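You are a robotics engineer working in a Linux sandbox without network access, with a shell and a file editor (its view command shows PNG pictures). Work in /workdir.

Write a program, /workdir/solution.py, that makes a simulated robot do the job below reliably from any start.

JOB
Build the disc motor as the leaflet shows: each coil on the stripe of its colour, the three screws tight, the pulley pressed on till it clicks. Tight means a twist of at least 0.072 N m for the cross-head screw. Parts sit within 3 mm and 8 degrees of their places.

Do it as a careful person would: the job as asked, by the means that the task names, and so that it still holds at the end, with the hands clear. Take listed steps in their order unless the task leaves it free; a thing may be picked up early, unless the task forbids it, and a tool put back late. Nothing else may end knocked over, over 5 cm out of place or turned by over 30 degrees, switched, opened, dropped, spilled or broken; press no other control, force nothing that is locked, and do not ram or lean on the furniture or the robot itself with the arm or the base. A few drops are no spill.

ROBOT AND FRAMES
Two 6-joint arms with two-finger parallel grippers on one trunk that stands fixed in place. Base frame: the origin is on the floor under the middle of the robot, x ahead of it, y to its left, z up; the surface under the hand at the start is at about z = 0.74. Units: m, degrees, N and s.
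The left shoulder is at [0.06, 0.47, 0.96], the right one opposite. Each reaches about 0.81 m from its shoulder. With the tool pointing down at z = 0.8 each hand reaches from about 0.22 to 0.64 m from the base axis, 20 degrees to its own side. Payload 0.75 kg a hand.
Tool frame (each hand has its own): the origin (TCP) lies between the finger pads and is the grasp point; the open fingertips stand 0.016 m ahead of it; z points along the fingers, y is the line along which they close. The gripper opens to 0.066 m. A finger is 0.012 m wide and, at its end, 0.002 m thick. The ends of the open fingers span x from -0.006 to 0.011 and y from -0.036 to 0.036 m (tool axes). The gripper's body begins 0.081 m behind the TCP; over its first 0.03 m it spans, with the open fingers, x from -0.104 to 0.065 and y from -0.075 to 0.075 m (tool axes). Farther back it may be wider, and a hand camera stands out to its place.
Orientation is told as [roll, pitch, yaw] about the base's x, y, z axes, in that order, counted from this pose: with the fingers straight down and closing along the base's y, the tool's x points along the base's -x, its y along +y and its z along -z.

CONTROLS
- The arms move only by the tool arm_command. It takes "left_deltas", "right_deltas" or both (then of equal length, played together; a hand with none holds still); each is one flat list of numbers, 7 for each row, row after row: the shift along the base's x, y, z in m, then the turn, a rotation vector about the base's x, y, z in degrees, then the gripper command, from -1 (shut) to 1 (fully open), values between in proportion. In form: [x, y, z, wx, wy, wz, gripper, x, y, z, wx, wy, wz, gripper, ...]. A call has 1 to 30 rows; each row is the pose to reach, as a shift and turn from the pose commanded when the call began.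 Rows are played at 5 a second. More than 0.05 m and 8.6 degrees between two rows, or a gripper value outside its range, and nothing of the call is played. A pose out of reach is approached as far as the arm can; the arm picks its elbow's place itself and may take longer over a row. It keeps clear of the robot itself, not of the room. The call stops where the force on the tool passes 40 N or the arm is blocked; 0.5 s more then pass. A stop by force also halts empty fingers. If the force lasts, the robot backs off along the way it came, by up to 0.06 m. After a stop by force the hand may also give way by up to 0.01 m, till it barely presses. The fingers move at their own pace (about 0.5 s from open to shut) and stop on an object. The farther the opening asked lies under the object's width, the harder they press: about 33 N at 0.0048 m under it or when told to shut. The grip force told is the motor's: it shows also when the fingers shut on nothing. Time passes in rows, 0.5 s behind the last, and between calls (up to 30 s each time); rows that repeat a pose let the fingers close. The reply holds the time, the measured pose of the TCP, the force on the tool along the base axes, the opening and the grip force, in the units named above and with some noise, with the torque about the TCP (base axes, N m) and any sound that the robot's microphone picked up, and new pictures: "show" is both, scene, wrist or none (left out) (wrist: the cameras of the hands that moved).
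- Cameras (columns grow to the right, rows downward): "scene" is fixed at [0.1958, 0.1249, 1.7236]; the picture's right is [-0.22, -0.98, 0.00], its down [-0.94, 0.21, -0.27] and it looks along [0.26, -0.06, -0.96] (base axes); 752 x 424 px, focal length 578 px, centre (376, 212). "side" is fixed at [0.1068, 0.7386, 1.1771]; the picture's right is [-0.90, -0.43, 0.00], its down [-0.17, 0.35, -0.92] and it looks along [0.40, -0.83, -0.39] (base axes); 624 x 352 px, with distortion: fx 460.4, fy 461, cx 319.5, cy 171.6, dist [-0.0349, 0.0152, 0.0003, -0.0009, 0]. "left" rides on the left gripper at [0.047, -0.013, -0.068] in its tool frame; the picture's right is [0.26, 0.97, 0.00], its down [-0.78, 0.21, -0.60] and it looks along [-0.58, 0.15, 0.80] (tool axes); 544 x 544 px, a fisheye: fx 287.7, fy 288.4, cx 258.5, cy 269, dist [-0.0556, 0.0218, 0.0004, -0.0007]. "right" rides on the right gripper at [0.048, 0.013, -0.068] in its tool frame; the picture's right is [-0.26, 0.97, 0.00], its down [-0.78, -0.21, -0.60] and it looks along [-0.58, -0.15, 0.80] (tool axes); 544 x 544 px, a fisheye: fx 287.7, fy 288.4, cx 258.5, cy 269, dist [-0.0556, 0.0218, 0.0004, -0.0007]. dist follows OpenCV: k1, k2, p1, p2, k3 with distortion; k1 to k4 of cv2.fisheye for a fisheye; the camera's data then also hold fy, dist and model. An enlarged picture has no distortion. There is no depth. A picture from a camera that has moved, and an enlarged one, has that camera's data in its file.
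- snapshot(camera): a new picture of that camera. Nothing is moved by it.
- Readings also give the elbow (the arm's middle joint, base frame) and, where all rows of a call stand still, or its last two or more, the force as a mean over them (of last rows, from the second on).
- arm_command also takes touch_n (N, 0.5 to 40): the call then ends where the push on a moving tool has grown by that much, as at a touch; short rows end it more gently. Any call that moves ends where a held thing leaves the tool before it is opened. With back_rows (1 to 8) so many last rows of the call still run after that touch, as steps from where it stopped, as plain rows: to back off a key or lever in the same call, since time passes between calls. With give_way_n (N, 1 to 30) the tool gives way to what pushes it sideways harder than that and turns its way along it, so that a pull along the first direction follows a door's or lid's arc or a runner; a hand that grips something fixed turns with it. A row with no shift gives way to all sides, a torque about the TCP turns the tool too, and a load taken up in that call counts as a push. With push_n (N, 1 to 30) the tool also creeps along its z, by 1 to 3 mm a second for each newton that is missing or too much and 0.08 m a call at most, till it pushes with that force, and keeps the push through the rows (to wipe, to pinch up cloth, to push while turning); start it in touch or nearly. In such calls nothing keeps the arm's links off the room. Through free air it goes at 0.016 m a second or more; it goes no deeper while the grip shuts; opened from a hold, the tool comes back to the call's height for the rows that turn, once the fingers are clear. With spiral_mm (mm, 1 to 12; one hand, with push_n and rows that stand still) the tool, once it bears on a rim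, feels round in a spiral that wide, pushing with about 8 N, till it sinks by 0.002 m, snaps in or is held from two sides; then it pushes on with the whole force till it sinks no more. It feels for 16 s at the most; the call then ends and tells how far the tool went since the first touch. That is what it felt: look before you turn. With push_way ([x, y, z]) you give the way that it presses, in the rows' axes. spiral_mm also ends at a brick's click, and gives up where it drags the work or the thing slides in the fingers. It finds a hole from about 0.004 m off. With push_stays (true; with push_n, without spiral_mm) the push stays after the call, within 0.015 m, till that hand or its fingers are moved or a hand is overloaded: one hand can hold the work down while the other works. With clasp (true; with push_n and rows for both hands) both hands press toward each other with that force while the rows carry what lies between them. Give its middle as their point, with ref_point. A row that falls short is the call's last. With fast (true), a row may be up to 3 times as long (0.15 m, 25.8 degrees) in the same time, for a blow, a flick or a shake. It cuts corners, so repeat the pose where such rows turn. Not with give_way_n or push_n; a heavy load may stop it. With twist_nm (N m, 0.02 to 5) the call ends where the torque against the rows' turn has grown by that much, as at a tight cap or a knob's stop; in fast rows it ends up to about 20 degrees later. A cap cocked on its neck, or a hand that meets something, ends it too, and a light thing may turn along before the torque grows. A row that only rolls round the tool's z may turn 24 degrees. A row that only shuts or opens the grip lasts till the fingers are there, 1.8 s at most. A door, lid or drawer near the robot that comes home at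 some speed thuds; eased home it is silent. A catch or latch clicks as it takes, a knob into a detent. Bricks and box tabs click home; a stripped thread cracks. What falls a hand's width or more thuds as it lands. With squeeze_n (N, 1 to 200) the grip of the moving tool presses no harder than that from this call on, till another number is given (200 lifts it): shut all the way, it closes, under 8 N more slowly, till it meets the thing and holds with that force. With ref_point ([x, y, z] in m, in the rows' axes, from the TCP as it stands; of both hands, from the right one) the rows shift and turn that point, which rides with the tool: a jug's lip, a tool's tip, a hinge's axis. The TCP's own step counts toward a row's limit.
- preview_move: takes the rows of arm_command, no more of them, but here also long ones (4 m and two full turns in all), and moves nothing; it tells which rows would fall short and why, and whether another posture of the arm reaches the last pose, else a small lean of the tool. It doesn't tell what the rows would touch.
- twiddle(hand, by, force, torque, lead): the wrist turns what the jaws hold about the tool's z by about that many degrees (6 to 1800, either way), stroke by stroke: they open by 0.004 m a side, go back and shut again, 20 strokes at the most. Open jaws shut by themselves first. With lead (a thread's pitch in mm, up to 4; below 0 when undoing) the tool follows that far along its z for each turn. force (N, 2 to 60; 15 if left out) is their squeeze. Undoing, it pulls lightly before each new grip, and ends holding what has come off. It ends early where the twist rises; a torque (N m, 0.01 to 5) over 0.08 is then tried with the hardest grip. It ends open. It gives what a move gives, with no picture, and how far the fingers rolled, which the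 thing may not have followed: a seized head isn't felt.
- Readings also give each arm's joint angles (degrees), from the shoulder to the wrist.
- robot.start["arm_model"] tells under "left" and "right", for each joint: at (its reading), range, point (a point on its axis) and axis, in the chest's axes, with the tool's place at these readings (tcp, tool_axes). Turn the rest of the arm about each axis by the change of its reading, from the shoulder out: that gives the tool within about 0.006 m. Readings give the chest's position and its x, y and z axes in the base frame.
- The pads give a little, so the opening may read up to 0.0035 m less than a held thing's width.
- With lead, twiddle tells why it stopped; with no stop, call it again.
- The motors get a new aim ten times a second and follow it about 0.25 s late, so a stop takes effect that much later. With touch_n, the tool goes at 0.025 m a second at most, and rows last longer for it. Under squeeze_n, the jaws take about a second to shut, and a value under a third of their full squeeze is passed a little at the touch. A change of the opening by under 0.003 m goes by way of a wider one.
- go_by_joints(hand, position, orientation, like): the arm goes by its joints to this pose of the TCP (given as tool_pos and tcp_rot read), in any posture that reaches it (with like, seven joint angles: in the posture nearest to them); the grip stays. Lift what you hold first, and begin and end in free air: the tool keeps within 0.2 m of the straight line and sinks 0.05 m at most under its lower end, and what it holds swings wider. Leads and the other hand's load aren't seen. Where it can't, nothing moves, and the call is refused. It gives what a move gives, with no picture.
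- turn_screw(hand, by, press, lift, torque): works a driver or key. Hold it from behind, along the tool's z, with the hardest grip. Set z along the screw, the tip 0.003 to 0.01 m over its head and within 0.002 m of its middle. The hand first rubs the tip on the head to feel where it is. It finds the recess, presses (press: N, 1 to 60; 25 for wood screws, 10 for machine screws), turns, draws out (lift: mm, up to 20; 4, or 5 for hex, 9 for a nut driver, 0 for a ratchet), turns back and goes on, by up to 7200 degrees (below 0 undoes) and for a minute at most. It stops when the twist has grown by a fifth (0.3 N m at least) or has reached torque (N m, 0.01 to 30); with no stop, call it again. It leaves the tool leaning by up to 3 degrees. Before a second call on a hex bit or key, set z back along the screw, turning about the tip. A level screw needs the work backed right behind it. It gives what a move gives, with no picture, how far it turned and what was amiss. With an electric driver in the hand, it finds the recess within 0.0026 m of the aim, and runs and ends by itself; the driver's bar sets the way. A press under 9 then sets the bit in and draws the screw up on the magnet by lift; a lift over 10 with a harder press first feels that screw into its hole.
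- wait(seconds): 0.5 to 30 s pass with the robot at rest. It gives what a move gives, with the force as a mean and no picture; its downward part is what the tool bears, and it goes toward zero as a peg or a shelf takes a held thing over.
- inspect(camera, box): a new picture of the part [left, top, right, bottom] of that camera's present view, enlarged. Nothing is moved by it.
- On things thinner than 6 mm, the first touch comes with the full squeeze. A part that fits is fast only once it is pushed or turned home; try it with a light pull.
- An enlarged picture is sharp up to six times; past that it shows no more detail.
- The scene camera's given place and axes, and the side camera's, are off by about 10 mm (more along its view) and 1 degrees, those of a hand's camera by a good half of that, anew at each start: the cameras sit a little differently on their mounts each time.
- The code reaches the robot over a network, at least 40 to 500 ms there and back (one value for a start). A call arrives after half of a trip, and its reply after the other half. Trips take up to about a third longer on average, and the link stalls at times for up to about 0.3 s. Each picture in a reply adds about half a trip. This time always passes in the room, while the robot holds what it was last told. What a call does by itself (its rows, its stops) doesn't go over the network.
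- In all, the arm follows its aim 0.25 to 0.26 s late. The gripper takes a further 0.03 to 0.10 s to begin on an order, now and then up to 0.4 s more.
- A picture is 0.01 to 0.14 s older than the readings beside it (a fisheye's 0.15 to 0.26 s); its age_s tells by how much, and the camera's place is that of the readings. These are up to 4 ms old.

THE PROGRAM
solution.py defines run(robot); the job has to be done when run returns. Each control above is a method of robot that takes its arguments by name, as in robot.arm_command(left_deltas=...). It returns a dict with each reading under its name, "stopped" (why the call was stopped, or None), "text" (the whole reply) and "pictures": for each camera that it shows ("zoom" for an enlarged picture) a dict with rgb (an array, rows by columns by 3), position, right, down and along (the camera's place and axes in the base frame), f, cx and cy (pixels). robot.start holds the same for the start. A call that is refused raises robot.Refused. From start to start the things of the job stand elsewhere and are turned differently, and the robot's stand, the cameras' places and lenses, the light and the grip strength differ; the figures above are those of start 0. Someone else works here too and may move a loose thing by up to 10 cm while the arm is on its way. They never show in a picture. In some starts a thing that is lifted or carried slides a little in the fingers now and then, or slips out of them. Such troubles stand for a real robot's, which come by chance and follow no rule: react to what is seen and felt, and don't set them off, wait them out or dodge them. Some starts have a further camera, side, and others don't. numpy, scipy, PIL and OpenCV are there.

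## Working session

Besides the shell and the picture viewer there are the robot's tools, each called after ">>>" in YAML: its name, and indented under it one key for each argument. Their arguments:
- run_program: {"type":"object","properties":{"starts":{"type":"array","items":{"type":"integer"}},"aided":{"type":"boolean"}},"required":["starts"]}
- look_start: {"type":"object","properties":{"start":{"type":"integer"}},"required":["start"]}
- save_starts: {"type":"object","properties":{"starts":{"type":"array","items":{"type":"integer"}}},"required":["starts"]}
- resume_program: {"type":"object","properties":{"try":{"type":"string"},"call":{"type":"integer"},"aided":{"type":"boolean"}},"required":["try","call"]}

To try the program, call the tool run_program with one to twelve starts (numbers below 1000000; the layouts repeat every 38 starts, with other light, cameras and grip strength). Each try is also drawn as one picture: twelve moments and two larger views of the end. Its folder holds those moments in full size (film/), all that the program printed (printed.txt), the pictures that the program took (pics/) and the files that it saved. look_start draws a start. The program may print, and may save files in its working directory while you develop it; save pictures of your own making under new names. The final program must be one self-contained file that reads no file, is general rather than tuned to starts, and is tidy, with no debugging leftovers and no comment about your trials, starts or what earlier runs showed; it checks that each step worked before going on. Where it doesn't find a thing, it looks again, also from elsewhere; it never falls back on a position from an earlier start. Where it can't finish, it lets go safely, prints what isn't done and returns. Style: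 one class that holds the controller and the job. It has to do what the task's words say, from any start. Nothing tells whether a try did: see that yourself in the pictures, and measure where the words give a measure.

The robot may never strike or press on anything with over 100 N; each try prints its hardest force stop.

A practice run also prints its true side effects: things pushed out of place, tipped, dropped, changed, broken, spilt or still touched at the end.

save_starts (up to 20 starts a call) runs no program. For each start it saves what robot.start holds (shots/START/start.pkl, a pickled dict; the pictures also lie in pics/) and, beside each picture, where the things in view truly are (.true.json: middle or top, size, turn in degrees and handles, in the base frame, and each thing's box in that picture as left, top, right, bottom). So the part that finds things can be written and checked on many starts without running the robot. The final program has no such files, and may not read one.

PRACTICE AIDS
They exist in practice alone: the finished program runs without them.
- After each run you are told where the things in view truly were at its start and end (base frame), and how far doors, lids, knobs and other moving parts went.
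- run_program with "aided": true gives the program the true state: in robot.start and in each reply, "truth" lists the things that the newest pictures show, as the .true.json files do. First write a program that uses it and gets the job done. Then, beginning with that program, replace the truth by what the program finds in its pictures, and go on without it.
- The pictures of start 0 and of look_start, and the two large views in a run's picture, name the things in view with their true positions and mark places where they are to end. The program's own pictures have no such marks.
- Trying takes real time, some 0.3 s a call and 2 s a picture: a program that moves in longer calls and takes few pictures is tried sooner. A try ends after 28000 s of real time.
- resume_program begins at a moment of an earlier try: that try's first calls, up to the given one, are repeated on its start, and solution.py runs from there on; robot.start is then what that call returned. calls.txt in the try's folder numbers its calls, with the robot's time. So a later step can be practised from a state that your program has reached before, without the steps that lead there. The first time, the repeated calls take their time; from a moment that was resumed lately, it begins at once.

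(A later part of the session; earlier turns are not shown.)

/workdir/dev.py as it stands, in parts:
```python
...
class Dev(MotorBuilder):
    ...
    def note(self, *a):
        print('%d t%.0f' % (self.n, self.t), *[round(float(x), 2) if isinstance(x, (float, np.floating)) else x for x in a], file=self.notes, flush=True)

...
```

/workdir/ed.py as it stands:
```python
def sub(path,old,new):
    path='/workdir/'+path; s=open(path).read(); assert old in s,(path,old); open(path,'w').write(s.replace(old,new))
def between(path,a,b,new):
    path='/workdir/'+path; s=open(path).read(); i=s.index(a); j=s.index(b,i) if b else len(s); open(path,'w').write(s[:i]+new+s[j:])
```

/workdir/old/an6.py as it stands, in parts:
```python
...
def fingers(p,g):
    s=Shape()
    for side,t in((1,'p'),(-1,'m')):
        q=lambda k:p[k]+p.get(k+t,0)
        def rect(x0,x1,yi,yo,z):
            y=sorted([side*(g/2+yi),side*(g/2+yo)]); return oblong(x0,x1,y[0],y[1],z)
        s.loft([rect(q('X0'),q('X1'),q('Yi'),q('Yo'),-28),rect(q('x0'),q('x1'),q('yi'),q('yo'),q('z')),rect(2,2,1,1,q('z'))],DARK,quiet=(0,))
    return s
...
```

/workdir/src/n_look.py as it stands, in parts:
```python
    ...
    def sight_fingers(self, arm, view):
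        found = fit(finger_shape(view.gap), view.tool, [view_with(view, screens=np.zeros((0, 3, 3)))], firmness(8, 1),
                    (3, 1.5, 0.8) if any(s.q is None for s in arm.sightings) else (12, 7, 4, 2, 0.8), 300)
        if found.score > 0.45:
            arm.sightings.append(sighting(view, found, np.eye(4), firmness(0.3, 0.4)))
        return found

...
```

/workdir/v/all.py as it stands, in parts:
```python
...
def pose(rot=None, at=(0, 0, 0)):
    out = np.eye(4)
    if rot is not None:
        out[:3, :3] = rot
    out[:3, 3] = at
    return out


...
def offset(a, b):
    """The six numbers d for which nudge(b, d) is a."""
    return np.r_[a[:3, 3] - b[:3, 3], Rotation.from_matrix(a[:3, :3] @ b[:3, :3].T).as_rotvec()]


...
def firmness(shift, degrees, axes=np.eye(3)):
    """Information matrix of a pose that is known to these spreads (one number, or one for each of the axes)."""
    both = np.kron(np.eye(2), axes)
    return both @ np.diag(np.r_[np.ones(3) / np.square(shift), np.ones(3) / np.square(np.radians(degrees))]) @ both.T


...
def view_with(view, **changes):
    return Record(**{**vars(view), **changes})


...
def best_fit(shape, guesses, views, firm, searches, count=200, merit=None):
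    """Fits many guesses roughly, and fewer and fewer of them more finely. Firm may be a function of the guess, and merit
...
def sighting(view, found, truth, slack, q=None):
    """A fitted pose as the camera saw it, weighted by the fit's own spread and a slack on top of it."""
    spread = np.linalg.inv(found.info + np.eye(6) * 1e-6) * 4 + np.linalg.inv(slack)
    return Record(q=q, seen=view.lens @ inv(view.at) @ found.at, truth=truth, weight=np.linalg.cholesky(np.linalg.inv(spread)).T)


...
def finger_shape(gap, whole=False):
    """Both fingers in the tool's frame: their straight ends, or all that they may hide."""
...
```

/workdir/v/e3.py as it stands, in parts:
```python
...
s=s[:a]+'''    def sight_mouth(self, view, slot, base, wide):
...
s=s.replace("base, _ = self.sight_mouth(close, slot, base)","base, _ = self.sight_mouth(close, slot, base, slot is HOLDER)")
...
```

```bash
cd /workdir && python3 - <<'EOF'
exec(open('ed.py').read())
between('src/n_look.py',"    def sight_fingers","    def sight_base",'''    def sight_fingers(self, arm, view):
        """Learns how the camera sits on the hand from the outline of the fingers."""
        known = any(s.q is None for s in arm.sightings)
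        guesses = [view.tool @ pose(None, shift) for shift in product((0,) if known else range(-16, 17, 8), repeat=3)]
        found = best_fit(finger_shape(view.gap), guesses, [view_with(view, screens=np.zeros((0, 3, 3)))], firmness(8, 1),
                         (3, 1.5, 0.8) if known else (6, 4, 3, 2, 1.3, 0.8), 300)
        self.note('fingers', arm.hand, found.score, found.count, offset(found.at, view.tool)[:3])
        if found.score > 0.6:
            arm.sightings.append(sighting(view, found, np.eye(4), firmness(0.3, 0.4)))

''')
EOF
grep -n "sight_fingers" src/*.py; n=$(grep -n 'PLAN plate' runs/035_start67/notes.txt | head -1 | cut -d: -f1); tail -n +$n runs/035_start67/notes.txt | grep -v settle | cut -c1-210 | head -130
```

```text
src/n_look.py:34:    def sight_fingers(self, arm, view):
src/n_look.py:71:                self.sight_fingers(arm, view)
src/n_look.py:112:                        self.sight_fingers(arm, view)
478 t997 PLAN plate right 0.02 [  25. -190.   14.] tilt 0 w 15.8 [  9. -38.  74.   2.  54. -50.] [ 30. -36.  58.   1.  67. -29.] the plate
480 t1003 examine 2 plate right 0.7 178 [ 1.1  -0.19  0.72] [0. 0. 1.]
483 t1009  at grip [ 0.36 -0.12  0.39] [-0.61 -0.59 -0.28]
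484 t1011  gap 15.1 15.8 22.2
485 t1013  gap 15.1 15.8
486 t1013  hold 0.54 198 [ 0.84  0.94  2.5   0.59  4.14 -0.89]
488 t1018  hold 0.61 195 [-0.68 -0.49 -1.51 -1.24 -2.45  0.38]
489 t1018  work 0.74 0.75 446 [ 1.05 -0.35  0.11 -0.1   0.31 -0.3 ]
494 t1026  over [1.32 0.24 2.89] [-0.66 -0.19 -0.14]
495 t1028    dip [ 2.32  0.47 -0.48] [-0.1 -1.2  0.8]
496 t1029    dip [ 2.82  0.71 -0.88] [-0.9  0.   2.1]
498 t1031  hold 0.58 203 [ 0.07  0.13 -1.25 -0.32 -1.79  0.08]
499 t1031  work 0.74 0.83 384 [ 0.91 -0.8   0.04 -0.25  0.45 -0.29]
506 t1042  over [ 3.06 -0.11  4.39] [-0.88 -1.27 -0.65]
507 t1044    dip [ 3.57 -0.38 -0.47] [-10.9  -6.6   0.3]
508 t1045    dip [ 4.5  -0.21 -0.56] [-10.7  -5.9   2.9]
510 t1047  hold 0.57 199 [ 0.13 -0.4  -0.9  -0.66 -1.24  0.41]
511 t1047  work 0.72 0.82 366 [ 0.87 -0.83  0.04 -0.37  0.39 -0.33]
518 t1058  over [2.29 0.62 4.88] [-1.31 -0.09 -0.25]
519 t1059    dip [ 2.13 -0.09 -1.03] [-2.8 -2.4  0.6]
520 t1061    dip [ 2.36 -0.07 -1.42] [-0.2  0.4  4.9]
525 t1067  slot 0.31 340 [5.55 1.06 1.35] 0.33 [4.9  1.62 1.46] [ 0.63 -0.8   0.21]
525 t1067 CHECKPOINT 
525 t1067 PLAN plate right 0.02 [ 1. -1. 66.] tilt 0 w 15.8 [ 30. -36.  58.   1.  67. -27.] [ 30. -36.  58.   1.  67. -29.] the plate
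527 t1069 examine 2 plate right 0.54 190 [ 3.91  0.43 -3.02] [-0.01 -0.01  1.  ]
527 t1069 examine 0.8 plate right 0.54 190 [ 3.83  0.35 -2.84] [-0.01 -0.01  1.  ]
527 t1069 examine 12 plate right 0.54 191 [ 3.95  0.46 -3.07] [-0.01 -0.01  1.  ]
528 t1074  at grip [-0.05  0.29 -1.09] [-0.28  0.02  0.12]
529 t1076  gap 15.4 15.8 21.9
530 t1078  gap 15.4 15.8
531 t1078  hold 0.61 202 [ 0.08  0.12 -1.27 -0.52 -0.12  0.22]
533 t1080  hold 0.6 205 [-0.03  0.12  0.11  0.    0.02 -0.02]
534 t1080  work 0.71 0.82 390 [ 0.88 -0.4   0.07 -0.04  0.39 -0.31]
541 t1092  over [3.22 1.19 7.83] [-1.06 -0.57 -0.12]
542 t1093    dip [ 2.72 -0.24 -1.05] [7.1 3.6 1.9]
543 t1094    dip [ 3.17 -0.16 -1.14] [-7.6 -3.9  1.1]
548 t1101  slot 0.29 347 [6.02 0.97 1.45] 0.31 [4.31 2.17 2.08] [ 0.58 -0.44  0.49]
548 t1101 CHECKPOINT 
552 t1112 found plate [ -53. -279.   -7.] [-0.09 -0.64  0.77]
552 t1112 CHECKPOINT 
552 t1112 PLAN plate right 3.48 [ -53. -279.   -7.] tilt 39 w 15.8 [ -4. -47.  98.  35.  30. 131.] [ 30. -36.  58.   1.  67. -29.] the plate
555 t1126 examine 2 plate right -0.02 189 [-2.03 -1.54  1.45] [-0.19 -0.66  0.73]
555 t1126 examine 0.8 plate right 0.01 181 [ 5.82 -7.82 -0.2 ] [-0.19 -0.77  0.62]
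555 t1126 examine 12 plate right 0.09 132 [ 5.81  3.5  -2.64] [ 0.03 -1.    0.06]
555 t1126 CHECKPOINT 
560 t1143 found plate [ 91. 278.  -7.] [0.09 0.36 0.93]
560 t1143 CHECKPOINT 
560 t1143 SETBACK RuntimeError('no grip is found for the plate') 
560 t1143 CHECKPOINT 
565 t1169 found plate [  25. -158.   14.] [-0.  0.  1.]
565 t1169 CHECKPOINT 
565 t1169 PLAN plate right 0.01 [  25. -158.   14.] tilt 0 w 15.8 [ 17. -39.  75.   2.  54.  23.] [ 30. -36.  58.   1.  67. -29.] the plate
568 t1178 examine 2 plate right 0.04 185 [ 2.71 -0.64  0.23] [-0.  0.  1.]
568 t1178 examine 0.8 plate right 0.05 201 [ 9.37 -3.37 -0.12] [ 0. -0.  1.]
568 t1178 examine 12 plate right 0.05 185 [ 4.15 -0.83 -0.22] [-0. -0.  1.]
568 t1178 CHECKPOINT 
572 t1190 found plate [-86. 283. -10.] [0.01 0.37 0.93]
572 t1190 CHECKPOINT 
572 t1190 PLAN plate left 59.88 [-86. 283. -10.] tilt 22 w 15.8 [-45. -27.  53.  -1.  62.  45.] [-38. -29.  60.   2.  73.   4.] [-125.  380.   -5.]
575 t1201 examine 2 plate left -0.0 214 [-0.25 -0.54  0.11] [0.1  0.38 0.92]
575 t1201 examine 0.8 plate left 0.02 212 [-3.18 -8.07 -1.24] [0.05 0.58 0.81]
575 t1201 examine 12 plate left 0.1 195 [ 0.14 -6.4  19.73] [ 0. -0. -1.]
575 t1201 CHECKPOINT 
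579 t1213 found plate [  18. -164.   14.] [-0. -0.  1.]
579 t1213 CHECKPOINT 
579 t1213 PLAN plate right 0.01 [  18. -164.   14.] tilt 0 w 15.8 [ 17. -40.  77.   2.  53.  27.] [ 30. -36.  58.   1.  67. -29.] the plate
582 t1222 examine 2 plate right 0.03 192 [1.23 0.27 0.11] [ 0. -0.  1.]
582 t1222 examine 0.8 plate right 0.05 197 [-3.73 -9.97  0.11] [ 0. -0.  1.]
582 t1222 examine 12 plate right 0.05 191 [ 4.75  1.83 -0.09] [-0. -0.  1.]
582 t1222 CHECKPOINT 
603 t1270 SETBACK RuntimeError('a plate is nowhere to be seen') 
603 t1270 CHECKPOINT 
608 t1289 found plate [ 87. 272.  -4.] [0.08 0.44 0.9 ]
608 t1289 CHECKPOINT 
608 t1289 PLAN plate left 68.65 [ 87. 272.  -4.] tilt 26 w 15.8 [-24. -11.  40. -69.  36.  69.] [-22. -28.  63. -36.  55. 102.] [ -5. 380.  -3.]
611 t1299 examine 2 plate left 0.03 209 [-1.36  2.14  0.07] [0.07 0.44 0.89]
611 t1299 examine 0.8 plate left 0.03 209 [ -3.59 -10.06  -0.57] [0.09 0.44 0.89]
611 t1299 examine 12 plate left 0.19 136 [-5.23  3.18 22.43] [0.12 0.1  0.99]
611 t1299 CHECKPOINT 
615 t1310 found plate [  25. -161.   14.] [-0.  0.  1.]
```

```bash
cd /workdir && wc -l src/* && cat src/q_put.py
```

```text
   108 src/a_geom.py
   294 src/b_view.py
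   128 src/c_arm.py
   142 src/d_kit.py
    67 src/e_room.py
   121 src/e_set.py
   232 src/f_find.py
   191 src/m_motion.py
   170 src/n_look.py
   118 src/o_plan.py
    80 src/p_take.py
   211 src/q_put.py
   208 src/r_finish.py
    68 src/s_job.py
     2 src/z_run.py
  2140 total
    # ------------------------------------------------------------------------------------------------ putting

    def frame(self):
        """What the hand takes its bearings from: the base, with the plate once that is on."""
        plate = [placed(PLATE.shape, spun(0, UP * 60)) for thing in self.things if thing.fitted and thing.kind is PLATE]
        return joined(base_shape(self.stripes), *plate)

    def fitted_faces(self, base, without=None):
        """The faces of the other parts that are in, when the base is seen at this pose."""
        faces = [apply(t.at, t.kind.shape.faces) for t in self.things if t.fitted and t is not without and t.kind is not PLATE]
        return apply(base @ inv(self.base), np.concatenate([np.zeros((0, 3, 3))] + faces))

    def covered(self, view, base=None):
        """The view with the part in the hand, and those that are in a base at this pose, among what hides the frame in it."""
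        held = [apply(view.tool @ view.arm.hold, view.arm.held.kind.shape.faces)] if view.arm.held else []
        return view_with(view, screens=np.concatenate([view.screens] + held + ([] if base is None else [self.fitted_faces(base)])))

    def sight_work(self, arm, *close):
        """Where the base is, as this hand sees it from where it stands. It is looked for further and further from where it
        was, and followed if the board has clearly slid."""
        view, best = self.look(arm), Record(score=0.0)
        whole, level = joined(self.frame(), fixtures_shape(), surface(self.fitted_faces(np.eye(4)))), firmness((6, 6, 1.5), (0.4, 0.4, 4))
        for enough, guesses, firm, searches in ((0.58, [self.base], firmness(3, 0.7), (5, 2.5)),
                                                (0.48, [self.base], firmness(8, 2), (14, 8, 4, 2.5)),
                                                (0.33, around(self.base, 8, 3), level, (7, 5, 4, 3, 2.5)),
                                                (0.33, around(self.base, 10, 10), level, (8, 7, 6, 5, 4, 3, 2.5))):
            rough = best_fit(whole, guesses, [self.covered(view)], firm, searches, 900)
            found = fit(self.frame(), rough.at, [self.covered(v, rough.at) for v in (view, *close)], firmness(1, 0.3), (2, 1.1), 700)
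            self.note(' work', rough.score, found.score, found.count, offset(found.at, self.base) * DEG)
            found.score = (found.score + rough.score) / 2
            best = found if found.score > best.score and found.count > 60 else best
            if best.score > enough:
                slid = offset(best.at, self.base)
                if best.score > 0.45 and (np.linalg.norm(slid[:2]) > 4 or abs(slid[5]) > 0.03):
                    self.follow(self.base, best.at)
                return best.at
        raise RuntimeError("the motor's base can't be made out")

    def follow(self, before, after):
        """Takes note that the board has slid by as much as the base was seen to move; gives the base's pose moved so."""
        shift, turned = (after - before)[:3, 3] * (1, 1, 0), heading(after[:3, 0]) - heading(before[:3, 0])
        base = spun(heading(self.base[:3, 0]) + turned, self.base[:3, 3] + shift)
        move = base @ inv(self.base)
        for thing in self.things:
            if thing.at is not None and off_board(self.base, thing.at[:3, 3]) < 0:
                thing.at = move @ thing.at
        self.furniture, self.fixed = (np.where(off_board(self.base, points)[..., None] < 0, apply(move, points), points)
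                                      for points in (self.furniture, self.fixed))
        self.base = base
        return pose(turn(UP, turned) @ before[:3, :3], before[:3, 3] + shift)

    def enter(self, arm, seat, entry):
        """One try at getting the held part into the mouth of its seat, which lies entry higher; tells how deep it got."""
        kind = arm.held.kind
        point, mouth = apply(arm.hold, UP * kind.foot), apply(seat, UP * (kind.foot + entry))
        goal = shifted(seat, UP * (entry + 4)) @ inv(arm.hold)
        off = offset(goal, tool_of(arm))
        if np.linalg.norm(off[:3]) > 6 or np.linalg.norm(off[3:]) * kind.radius > 0.6:
            self.glide(arm, goal)
        self.settle(arm, point, mouth - UP * 0.5, 0.55, (2, 7))
        self.note(' over', apply(tool_of(arm), point) - mouth, offset(tool_of(arm), goal)[3:] * 57.3)
        for aim in (4, 6.5):
            miss = self.dip(arm, point, mouth - UP * aim) - UP * aim
            self.note('   dip', miss, np.array(self.reply[arm.hand + '_wrist_force']))
            if -miss[2] > min(2.5, entry / 2):
                break
        return -miss[2]

    def lower(self, arm, seat, until):
        """Takes the held part down along its seat's axis till it is so high over it, or goes no further."""
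        point, foot = apply(arm.hold, UP * arm.held.kind.foot), apply(seat, UP * arm.held.kind.foot)
        height, stalls = apply(tool_of(arm), point)[2] - foot[2], 0
        while height > until and stalls < 2:
            target = foot + UP * max(until - 2 - 2 * stalls, height - 6)
            goal = shifted(seat, target - foot) @ inv(arm.hold)
            if np.linalg.norm(offset(goal, tool_of(arm))[3:]) * arm.held.kind.radius > 1.5:
                self.glide(arm, goal, free=False)
            else:
                self.step(arm, np.linalg.solve(self.rates(arm, point), target - apply(tool_of(arm), point)), free=False)
            before, height = height, apply(tool_of(arm), point)[2] - foot[2]
            stalls += before - height < 1
            self.note('   low', apply(tool_of(arm), point) - foot, np.array(self.reply[arm.hand + '_wrist_force']))

    def release(self, arm):
        """Eases off, lets go of the part, and draws the hand back."""
        thing, gap = arm.held, arm.gap
        self.step(arm, np.zeros(3), free=False)
        arm.held = None
        self.grip(arm, gap + 3.5, gap + 7)
        back = self.backed(arm, tool_of(arm), 35)
        self.glide(arm, back, 18)
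        self.grip(arm, self.widest(arm, back, self.obstacles([thing]), gap + 7))

    def sight_mouth(self, view, slot, base, wide):
        """Where the base is, going by what stands round a slot's mouth in a close view, and how well that was seen."""
        step, steps, searches = (6, 3, (4, 3, 2, 1.2, 0.7)) if wide else (2, 1, (1.5, 1, 0.7))
        seat, firm = base @ slot.seat, firmness((0.75 * step, 0.75 * step, 0.4), 0.3)
        found = best_fit(slot.mouth, around(seat, step, steps), [self.covered(view, base)], firm, searches, 400,
                         lambda one: one.score * min(1, one.count / 100))
        self.note(' lug', found.score, found.count, (found.at - seat)[:3, 3])
        return shifted(base, (found.at - seat)[:3, 3]) if found.score > 0.3 else base, found.score

    def insert(self, arm, end):
        """Brings the held part into its slot, measuring anew for each try; gives the base's pose if it went in. The depth at
        which a screw stalls beside its hole tells how far along the camera's sight that was misjudged."""
        slot, kind, bias = end.slot, arm.held.kind, np.zeros(3)
        self.travel(arm, shifted(end.seat, UP * (slot.entry + slot.hover)) @ inv(arm.hold))
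        for peck in range(14):
            close = self.sight_hold(arm)
            base = self.base if slot is HOLDER else self.sight_work(arm, close)
            if slot.mouth:
                base, _ = self.sight_mouth(close, slot, base, slot is HOLDER)
            seat = shifted(lined_up(kind, base @ slot.seat, tool_of(arm) @ arm.hold), bias)
            depth = self.enter(arm, shifted(seat, polar(0.45 * math.sqrt(max(peck - 1, 0)), 137.5 * peck)), slot.entry)
            if slot.entry <= 5 and (depth > 0.3 * slot.entry or peck > 2):
                return base
            if depth > 2.5:
                self.lower(arm, seat, slot.until)
                self.sight_hold(arm, np.r_[apply(base, self.frame().faces), self.fitted_faces(base)])
                foot = pose(None, UP * kind.foot)
                height, aside, turned = misfit(kind, tool_of(arm) @ arm.hold @ foot, seat @ foot)
                self.note(' in', height, aside, turned)
                if height < slot.entry - 2.5 and aside < 4 and turned < 12:
                    return base
            elif kind is SCREW:
                sight = seat[:3, 3] + UP * 5.9 - close.at[:3, 3]
                bias = sight / -sight[2] * np.clip(-bias[2] + 0.6 * (depth - 0.5), -2.5, 2.5)
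                self.note(' bias', bias)
            self.glide(arm, shifted(tool_of(arm), UP * (slot.entry + 7 - misfit(kind, tool_of(arm) @ arm.hold, seat)[0])))
        return None

    def sight_screw(self, arm, slot, base, height):
        """Looks closely at a screw that is up to some height over its slot; gives the base's pose and the head's fit."""
        view = self.look(arm, apply(base @ slot.seat, UP * 8), 24)
        screw = apply(shifted(base @ slot.seat, UP * height / 2), SCREW.shape.faces)[:0 if slot.thing else None]
        for wide in (False, True):
            seen, mouth = self.sight_mouth(view_with(view, screens=np.r_[view.screens, screw]), slot, base, wide)
            guesses = [shifted(seen @ slot.seat, UP * h) for h in np.arange(0, max(height, 0) + 1, 1.5)]
            found = best_fit(head_shape(), guesses, [self.covered(view)], firmness((0.3, 0.3, 1), 1), (1.5, 1, 0.6), 300)
            self.note(' head', found.score, found.count, np.array(misfit(SCREW, found.at, seen @ slot.seat)), offset(seen, self.base)[:3])
            if found.score > 0.4:
                break
        found.cross, found.missing = cross_angle(view, found.at), mouth > 0.45 and found.count > 100 and found.score < 0.25
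        return seen, found

    def sight_slot(self, arm, slot, base, height):
        """Looks closely at a part that is up to some height over its slot; gives the base's pose and the part's fit. It is
        taken to be askew only where that explains the picture clearly better."""
        kind, seat = slot.kind, base @ slot.seat
        if kind is SCREW:
            return self.sight_screw(arm, slot, base, height)
        view = self.look(arm, seat[:3, 3] + UP * min(kind.top, 8), kind.radius + 16)
        covered = self.covered(view, base)
        covered.screens = np.r_[covered.screens, apply(seat, kind.shape.faces)[:0 if kind is PLATE else None]]
        base = fit(self.frame(), base, [covered], firmness(1.5, 0.2), (2.5, 1.4, 0.8), 500).at
        seat = base @ slot.seat
        frame = base_shape() if kind is PLATE else self.frame()
        view.screens = np.r_[view.screens, apply(base, frame.faces), self.fitted_faces(base, slot.thing)]
        guesses = [shifted(seat, UP * h) @ spun(spin) for h in np.arange(0, height + 1, 1.5)
                   for spin in ((0, 15, 30) if kind is ROTOR else (0,))]
        square, askew = (best_fit(kind.shape, guesses, [view], firm, (2.5, 1.5, 0.9), 300)
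                         for firm in (firmness((0.4, 0.4, 1.5), (0.3, 0.3, 5)), firmness((1, 1, 1.5), (3, 3, 5))))
        self.note(' slot', square.score, square.count, np.array(misfit(kind, square.at, seat)), askew.score, np.array(misfit(kind, askew.at, seat)), offset(base, self.base)[:3])
        return base, askew if askew.score > square.score + 0.1 else square

    def check(self, arm, thing, slot, base, sure=0.3):
        """Sees whether a part that was let go in its slot sits right, and takes note of where it is."""
        base, found = self.sight_slot(arm, slot, base, slot.entry + 1)
        height, aside, turned = misfit(thing.kind, found.at, base @ slot.seat)
        thing.at = self.base @ inv(base) @ found.at
        if found.score < sure:
            self.lose(thing, thing.at)
        elif height < {SCREW.name: 7.5, PULLEY.name: 13}.get(thing.kind.name, 1.8) and aside < 2.2 and turned < 6:
            slot.thing, thing.fitted = thing, True

    def set_down(self, arm, end):
        thing = arm.held
        self.travel(arm, shifted(end.tool, UP * 14))
        self.glide(arm, shifted(end.tool, -UP * 2.5), 7, free=False)
        if tool_of(arm)[2, 3] > end.tool[2, 3] + 1.5:
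            self.dip(arm, np.zeros(3), end.tool[:3, 3] - UP * 2)
        thing.at, thing.relays, thing.views = settled(self.base, thing.kind, end.seat), thing.relays + 1, []
        self.release(arm)

    def put_aside(self, arm):
        """Puts the screwdriver into its holder; sets anything else down on a free spot, or else back where it came from."""
        thing = arm.held
        if thing.kind is DRIVER and self.stow(arm):
            return
        slots = [slot for slot in sum(self.steps, [HOLDER]) if slot.kind is thing.kind]
        end = self.ending(self.stagings(thing, slots, arm)(arm, arm.hold), arm.gap, self.obstacles([thing]))
        self.set_down(arm, end if end.cost < math.inf else Record(seat=thing.at, tool=shifted(thing.at, UP) @ inv(arm.hold)))

    def deliver(self, plan):
        """Takes the part that has been picked up to the best of the plan's endings for the way in which it is held."""
        arm, thing = plan.arm, plan.thing
        self.sight_hold(arm)
        end = self.ending(plan.endings(arm, arm.hold), arm.gap, self.obstacles([thing]))
        if end.cost == math.inf:
            end = plan.end
            if np.linalg.norm(offset(arm.hold, plan.hold) * (1, 1, 1, 40, 40, 40)) > 5:
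                raise RuntimeError("the %s sits badly in the fingers" % thing.kind.name)
        if end.slot is None:
            return self.set_down(arm, end)
        base = self.insert(arm, end)
        if base is None:
            raise RuntimeError("%s won't go in" % end.slot.name)
        thing.at, thing.views = self.base @ inv(base) @ tool_of(arm) @ arm.hold, []
        self.release(arm)
        self.check(arm, thing, end.slot, base)
```

```bash
cd /workdir && cat src/m_motion.py && cat src/n_look.py
```

```text
# ---------------------------------------------------------------------------------------------------- the robot


class MotorBuilder:
    """Moves the two arms, keeps track of the kit and does the job."""

    def __init__(self, robot):
        self.robot = robot
        self.arms = [make_arm(hand, robot.start) for hand in ("right", "left")]
        self.base = None
        self.stripes = (ANY,) * 6
        self.steps = leaflet_steps((RED, YELLOW, BLUE) * 2)
        self.things = [Record(kind=kind, at=None, last=None, views=[], relays=0, rethinks=0, fitted=False) for kind in KIT]
        self.furniture, self.fixed = np.zeros((0, 3, 3)), np.zeros((0, 3))
        self.misses, self.searches, self.leeway = [], 0, 0.0

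    # ------------------------------------------------------------------------------------------------ moving

    def call(self, name, **arguments):
        reply = getattr(self.robot, name)(**arguments)
        for arm in self.arms if "right_tool_pos" in reply else ():
            arm.read, arm.gap = read_pose(reply, arm.hand), reply[arm.hand + "_finger_gap"] * 1000
        return reply

    def send(self, arm, aims, openings, **options):
        """Plays rows to these commanded poses, in as many calls as that takes, and minds what the hand holds."""
        rows, last = [], arm.aim
        for aim, opening in zip(aims, openings):
            d = offset(aim, last)
            rolls = np.linalg.norm(d[:3]) < 1e-3 and np.linalg.norm(np.cross(d[3:], last[:3, 2])) < 1e-5
            n = int(max(np.linalg.norm(d[:3]) / 47, np.degrees(np.linalg.norm(d[3:])) / (23.6 if rolls else 8.3))) + 1
            rows += [(nudge(last, d * k / n), opening) for k in range(1, n + 1)]
            last = aim
        while True:
            deltas = []
            while rows and len(deltas) < 30 and np.linalg.norm(offset(rows[0][0], arm.aim)[3:]) < 2.7:
                last, opening = rows.pop(0)
                d = offset(last, arm.aim)
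                deltas.append([*d[:3] / 1000, *np.degrees(d[3:]), np.clip(2 * opening / OPEN - 1, -1, 1)])
            reply = self.call("arm_command", **{arm.hand + "_deltas": np.ravel(deltas).tolist()}, **options)
            arm.aim, arm.opening = last, opening
            astray = reply["stopped"] or "out of reach" in reply["text"]
            if astray:
                self.take_over(arm)
            if arm.held and arm.gap < 2.5:
                thing, arm.held = arm.held, None
                self.lose(thing, tool_of(arm) @ arm.hold)
                raise RuntimeError("the %s slipped out of the fingers" % thing.kind.name)
            if astray or not rows:
                return reply

    def take_over(self, arm):
        """Gives the arm a commanded pose that is known, which that at the start or after a stop is not."""
        arm.aim = aim_for(arm, joints(arm, arm.read))
        try:
            self.call("go_by_joints", hand=arm.hand, position=(arm.aim[:3, 3] / 1000).tolist(),
                      orientation=Rotation.from_matrix(arm.aim[:3, :3] @ FINGERS_DOWN).as_euler("xyz", degrees=True).tolist())
        except self.robot.Refused:
            arm.aim = arm.read

    def play(self, arm, path, opening=None, free=True, urge=1.0, **options):
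        """Goes through these joint readings, each joint aimed ahead by its friction, and then lets the joints rest so
        that they don't creep on. A new opening is taken first. In free air it learns the sag."""
        start = anchor = joints(arm, arm.read)
        opening = arm.opening if opening is None else opening
        path, way, aims = np.clip(path, *JOINT_RANGE), np.zeros(6), [arm.aim] if opening != arm.opening else []
        for q in path:
            moves = abs(q - anchor) > 2e-4
            way, anchor = np.where(moves, np.sign(q - anchor), way), np.where(moves, q, anchor)
            aims.append(aim_for(arm, q, way * urge))
        aims += [aims[-1], aim_for(arm, path[-1])]
        reply = self.send(arm, aims, [opening] * len(aims), **options)
        if free and not reply["stopped"]:
            behind = np.clip(path[-1] - joints(arm, arm.read), -0.008, 0.008) * (abs(path[-1] - start) > 0.012)
            arm.sag = np.clip(0.9 * arm.sag + 0.25 * behind, -0.008, 0.008)
        return reply

    def eased(self, arm, path, pace):
        """Rows along a fine path of joint readings: at most pace mm each, and shorter at both ends."""
        path = np.array(path)
        tools = [frames(arm, q)[0] for q in path]
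        steps = np.array([offset(b, a) for a, b in zip(tools, tools[1:])])
        run = np.r_[0, np.cumsum(np.maximum(np.linalg.norm(steps[:, :3], axis=1), 300 * np.linalg.norm(steps[:, 3:], axis=1)))]
        marks = [0.0]
        while marks[-1] < run[-1] or len(marks) < 2:
            left = run[-1] - marks[-1]
            marks.append(marks[-1] + min(pace, pace / 3 + marks[-1], 0.6 * left + pace / 12, left))
        return list(np.array([np.interp(marks[1:], run, column) for column in path.T]).T)

    def line(self, arm, goal, start=None):
        start = tool_of(arm) if start is None else start
        return [joints_for(arm, nudge(start, offset(goal, start) * k / 8)) for k in range(9)]

    def glide(self, arm, goal, pace=12, **options):
        """Moves the tool along a straight line."""
        return self.play(arm, self.eased(arm, self.line(arm, goal), pace), **options)

    def rates(self, arm, point):
        """How a point of the tool's frame shifts with each of the three big joints."""
        tool, points, axes = frames(arm, joints(arm, arm.read))
        return footing(arm, arm.errors)[:3, :3] @ np.cross(axes, apply(tool, point) - points).T[:, :3]

    def step(self, arm, turned, **options):
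        """Turns the three big joints by so much from where they read."""
        return self.play(arm, [joints(arm, arm.read) + np.r_[turned, 0, 0, 0]], **options)

    def settle(self, arm, point, target, aside, heights, tries=6):
        """Brings a point of the tool's frame to within aside of the arc that the shoulder would take it along to the
        target, between two heights over it. A joint that sticks is urged harder."""
        urge = np.ones(6)
        for k in range(tries):
            rates, now, before = self.rates(arm, point), apply(tool_of(arm), point), joints(arm, arm.read)[:3]
            turned = np.linalg.solve(rates, target - now)
            slide = rates[:2] - np.outer(rates[:2, 1], rates[2]) / rates[2, 1]
            misses = np.linalg.norm(slide, axis=0) * abs(turned)
            if np.linalg.norm(misses) < aside * (1 + 0.08 * k) and heights[0] < now[2] - target[2] < heights[1]:
                return
            turned[::2] *= misses[::2] > aside / 2
            height = now[2] + rates[2, 2] * turned[2] - target[2]
            turned[1] = 0 if heights[0] < height < heights[1] else (np.mean(heights) - height) / rates[2, 1]
            self.step(arm, turned, urge=urge)
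            share = (joints(arm, arm.read)[:3] - before) * turned / np.maximum(turned ** 2, 1e-12)
            self.note('     settle', rates @ turned, misses, share, urge[:3])
            urge[:3] = np.where((turned != 0) & (share < 0.35), urge[:3] + (0.9, 0.15, 0.3), 1)

    def dip(self, arm, point, target, **options):
        """Lowers a point of the tool's frame to the target's height by the shoulder alone."""
        drop = target[2] - apply(tool_of(arm), point)[2]
        self.step(arm, [0, drop / self.rates(arm, point)[2, 1], 0], free=False, **options)
        return apply(tool_of(arm), point) - target

    def grip(self, arm, *openings, **options):
        """Takes the fingers through these openings, with the arm at rest."""
        return self.send(arm, [arm.aim] * len(openings), openings, **options)

    def obstacles(self, without=()):
        loose = [apply(t.at, t.kind.dots) for t in self.things if t.at is not None and not any(t is w for w in without)]
        return np.concatenate([self.fixed] + loose)

    def room(self, arm, tool, obstacles, gap=None):
        """The least clearance of the hand, with what it holds, at a pose."""
        load = hull(apply(arm.hold, arm.held.kind.hull.corners)) if arm.held else None
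        return min(clearance(self.base, obstacles, tool, arm.gap if gap is None else gap, load))

    def lifted(self, arm, tool, height):
        """The joint readings for a tool raised to a height, and drawn in or out as far as the arm needs for that."""
        tool = shifted(tool, UP * max(0.0, height - tool[2, 3]))
        inward = unit((arm.shoulder - tool[:3, 3]) * (1, 1, 0))
        options = [joints_for(arm, shifted(tool, inward * d)) for d in (0, 8, 16, 25, 40, 60, -20, -40)]
        return next((q for q in options if freedom(q) > -2), options[0])

    def backed(self, arm, tool, by):
        """The tool drawn back along its fingers, or more nearly straight up where the arm can't go that way."""
        options = [shifted(tool, by * unit(UP * share - tool[:3, 2] * (1 - share))) for share in (0, 0.3, 0.6, 1)]
        return next((option for option in options if freedom(joints_for(arm, option)) > -1), options[-1])

    def route(self, arm, goal, gap):
        """A fine path of joint readings to a pose, over whatever stands between."""
        start, obstacles, best = tool_of(arm), self.obstacles([arm.held]), None
        for height in (0, 810, 840, 870, 900, 940, 990):
            corners = [joints(arm, arm.read), self.lifted(arm, start, height), self.lifted(arm, goal, height), joints_for(arm, goal)]
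            legs = [np.linspace(a, b, 2 + int(np.abs(b - a).max() / 0.035)) for a, b in zip(corners, corners[1:])]
            least = min(self.room(arm, true_tool(arm, q), obstacles, gap) for q in legs[1]) if self.base is not None else 99
            if best is None or least > best[0] + 1:
                best = least, np.concatenate(legs)
            if least > 14:
                break
        return best[1]

    def travel(self, arm, goal, opening=None):
        """Goes to a pose in free air."""
        for _ in range(3):
            reply = self.play(arm, self.eased(arm, self.route(arm, goal, max(arm.gap, opening or 0)), 38), opening)
            if reply["stopped"]:
                raise RuntimeError("the %s arm was stopped on its way: %s" % (arm.hand, reply["stopped"]))
            if np.linalg.norm(offset(tool_of(arm), goal)[:3]) < 12:
                return
            self.note('ASTRAY', offset(tool_of(arm), goal) * DEG)
            self.take_over(arm)
        raise RuntimeError("the %s arm doesn't get where it should" % arm.hand)

    def park(self, arm):
        """Takes an arm out of the other's way."""
        side = np.sign(arm.shoulder[1])
        goal = pose(tool_axes(0, 0), (400, side * 490, 980))
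        if span(tool_of(arm)[:3, 3], goal[:3, 3]) > 50:
            self.travel(arm, goal)

    def take_turn(self, arm):
        self.park(next(other for other in self.arms if other is not arm))

    # ------------------------------------------------------------------------------------------------ looking

    def look(self, arm, point=None, radius=None):
        """A picture from the hand's camera; with a point, one enlarged to that radius around it."""
        if point is None:
            picture = self.call("snapshot", camera=arm.hand)["pictures"][arm.hand]
        else:
            whole = make_view(self.robot.start["pictures"][arm.hand], 1)
            whole.at = tool_of(arm) @ true_camera(arm)
            half = int(np.clip(whole.focal[0] * radius / np.linalg.norm(point - whole.at[:3, 3]), 46, 170))
            u, v = np.clip(project(whole, point), half, whole.size - half).astype(int).tolist()
            picture = self.call("inspect", camera=arm.hand, box=[u - half, v - half, u + half, v + half])["pictures"]["zoom"]
        view = make_view(picture, arm.white)
        read = shifted(arm.read, view.told[:3, 3] - apply(arm.read, arm.camera[:3, 3]))
        view.arm, view.q, view.gap, view.lens = arm, joints(arm, read), arm.gap, inv(read @ arm.camera) @ view.told
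        return register(arm, view)

    def viewpoint(self, arm, point, distance, taste):
        """A pose from which the hand's camera has a point in plain sight, the best by taste(tool, joints)."""
        sight = true_camera(arm)[:3, 3] + unit((-0.22, -0.004 * arm.camera[1, 3], 1)) * distance
        options = []
        for aside, tilt, spin in product((0, -35, 35), range(-10, 70, 10), range(-150, 180, 30)):
            rot = tool_axes(heading(point - arm.shoulder) + aside, tilt, spin)
            tool = pose(rot, point - rot @ sight)
            q = joints_for(arm, tool)
            if freedom(q) > 5:
                options.append((strain(q) / 2 + taste(tool, q), tool))
        obstacles = self.obstacles([arm.held])
        for _, tool in sorted(options, key=lambda option: option[0]):
            if self.room(arm, tool, obstacles, OPEN) > 18:
                return tool
        return None

    def sight_fingers(self, arm, view):
        """Learns how the camera sits on the hand from the outline of the fingers."""
        known = any(s.q is None for s in arm.sightings)
        guesses = [view.tool @ pose(None, shift) for shift in product((0,) if known else range(-16, 17, 8), repeat=3)]
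        found = best_fit(finger_shape(view.gap), guesses, [view_with(view, screens=np.zeros((0, 3, 3)))], firmness(8, 1),
                         (3, 1.5, 0.8) if known else (6, 4, 3, 2, 1.3, 0.8), 300)
        self.note('fingers', arm.hand, found.score, found.count, offset(found.at, view.tool)[:3])
        if found.score > 0.6:
            arm.sightings.append(sighting(view, found, np.eye(4), firmness(0.3, 0.4)))

    def sight_base(self, arm, view, guess=None):
        """Fits the base and its board in a view, and learns the arm's errors from that."""
        shape, firm = base_shape(self.stripes), firmness(15, 4)
        found = fit(shape, self.base if guess is None else guess, [view], firm, (18, 9, 4, 2), 300)
        if found.score < 0.55 and span(view.at[:3, 3], self.base[:3, 3]) < 260:
            other = find_base(view)
            near = span(other.at[:3, 3], self.base[:3, 3]) < 60 and angle(other.at[:3, 0], self.base[:3, 0]) < 15
            found = other if near and other.score > found.score else found
        arm.sightings = [s for s in arm.sightings if s.q is not view.q]
        self.note('base', arm.hand, found.score, found.count, offset(found.at, self.base) * DEG)
        if found.score > 0.45 and found.count > 120:
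            found = fit(joined(shape, board_shape()), found.at, [view], firm, (4, 1.5), 900)
            arm.sightings.append(sighting(view, found, self.base, firmness(0.3, 0.15), view.q))
        calibrate(arm)

    def furnish(self, shape, step):
        """Takes note of something that stays where it is."""
        self.furniture, self.fixed = np.r_[self.furniture, shape.faces], np.r_[self.fixed, dots(shape, step)]

    def find_board(self):
        for x, y, tilt in ((330, 170, 5), (400, 260, 10), (300, 130, 15)):
            views = []
            for arm in self.arms:
                self.travel(arm, pose(tool_axes(0, tilt), (x, y * np.sign(arm.shoulder[1]), 1010)), OPEN)
            for arm in self.arms:
                view = self.look(arm)
                arm.white = view.white = rough_white(view)
                self.sight_fingers(arm, view)
                calibrate(arm)
                views.append(register(arm, view))
            finds = [find_base(view) for view in views]
            best = max(finds, key=lambda found: found.score * min(1, found.count / 250))
            if best.score > 0.4:
                self.base = spun(heading(best.at[:3, 0]), (*best.at[:2, 3], BOARD))
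                self.furnish(placed(joined(base_shape(), fixtures_shape()), self.base), 3)
                for view, found in zip(views, finds):
                    near = found.score > 0.4 and span(found.at[:3, 3], best.at[:3, 3]) < 60
                    self.sight_base(view.arm, view, found.at if near else None)
                return views
        raise RuntimeError("the motor's base is nowhere to be seen")

    def glance(self, arm, point, distance, spin=None, opening=OPEN):
        """Goes to take a picture of the place round a point, from above and with the wrist spun so if it can."""
        def taste(tool, q):
            spun_off = angle(tool[:3, 0], -X) / 40 if spin is None else (np.degrees(q[5]) - spin) / 25
            return (angle(tool[:3, 2], -UP) / 25) ** 2 + spun_off ** 2
        tool = self.viewpoint(arm, point, distance, taste)
        if tool is None:
            return []
        self.take_turn(arm)
        self.travel(arm, tool, opening)
        return [self.look(arm)]

    def rounds(self, arm):
        """The points that an arm looks at to see its half of the table."""
        side = np.sign(arm.shoulder[1])
        return [self.base[:3, 3] + (x, side * y, 0) for x, y in ((110, 90), (-120, 90), (-120, 280), (110, 280))]

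    def survey(self):
        """Calibrates both arms on the base, and takes pictures of all that lies on and around the board."""
        for arm in self.arms:
            self.take_over(arm)
        views = self.find_board()
        for arm in self.arms[::-1]:
            stops = [(self.base[:3, 3], 210, spin, opening) for spin, opening in ((-100, 30), (20, 10), (110, OPEN))]
            for k, stop in enumerate(stops + [(point, 270) for point in self.rounds(arm)]):
                for view in self.glance(arm, *stop):
                    if k < len(stops):
                        self.sight_fingers(arm, view)
                    self.sight_base(arm, view)
                    views.append(view)
            own = [register(arm, view) for view in views if view.arm is arm]
            arm.white = board_white(own, self.base)
            for view in own:
                self.sight_base(arm, register(arm, view))
        return [register(view.arm, view) for view in views]

    def take_stock(self, views):
        """Reads the stripes, and finds the leaflet and the parts."""
        self.stripes = read_stripes(views, self.base)
        self.steps = leaflet_steps(self.stripes)
        leaflet = find_leaflet(views, self.base)
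        if leaflet is not None:
            self.furnish(placed(leaflet_shape(), leaflet), 7)
        for thing in self.things:
            self.locate(thing.kind, views)

    def known_faces(self, without=None):
        parts = [apply(t.at, t.kind.shape.faces) for t in self.things if t.at is not None and t is not without]
        return np.concatenate([self.furniture] + parts)

    def locate(self, kind, views, doubted=()):
        """Finds missing parts of a kind in these views, but not at the doubted poses; tells if there were any."""
        missing = [t for t in self.things if t.kind is kind and t.at is None]
        taken = [t.at for t in self.things if t.kind is kind and t.at is not None] + list(doubted)
        poses = find_parts(views, self.base, kind, len(missing), self.known_faces(), taken) if missing else []
        for thing, at in zip(missing, poses):
            thing.at, thing.views = at, best_views(views, at[:3, 3], 4)
            self.note('found', kind.name, (inv(self.base) @ at)[:3, 3].round(), at[:3, 2])
        return bool(poses)

    def lose(self, thing, near):
        thing.at, thing.last = None, near[:3, 3]

    def search(self, thing, slots=()):
        """Looks for a part round the place where it was last, and then all over the table, from other sides each time; at
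        last in the slot that it may have fallen into."""
        self.searches += 1
        views, turned = [], (0, 70, -70)[self.searches % 3]
        doubted = [at for at in self.misses if sum(span(at[:3, 3], other[:3, 3]) < 10 for other in self.misses) > 1]
        tours = [[(arm, point, turned) for point in self.rounds(arm)] for arm in self.arms]
        if thing.last is not None:
            arm, point = min(self.arms, key=lambda arm: span(arm.shoulder, thing.last)), np.r_[thing.last[:2], BOARD]
            tours.insert(0, [(arm, point, turned / 2 + spin) for spin in (-70, 70)])
        for tour in tours:
            for arm, point, spin in tour:
                views += self.glance(arm, point, 270, spin)
            if self.locate(thing.kind, views, doubted):
                return
        self.misses = []
        for slot in slots if thing.last is not None else ():
            arm, point = tours[0][0][0], apply(self.base, slot.seat[:3, 3])
            if slot.kind is thing.kind and span(point, thing.last) < 25 and self.glance(arm, point, 130, turned):
                self.check(arm, thing, slot, self.sight_work(arm), 0.5)
        if thing.at is None:
            raise RuntimeError("a %s is nowhere to be seen" % thing.kind.name)
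```

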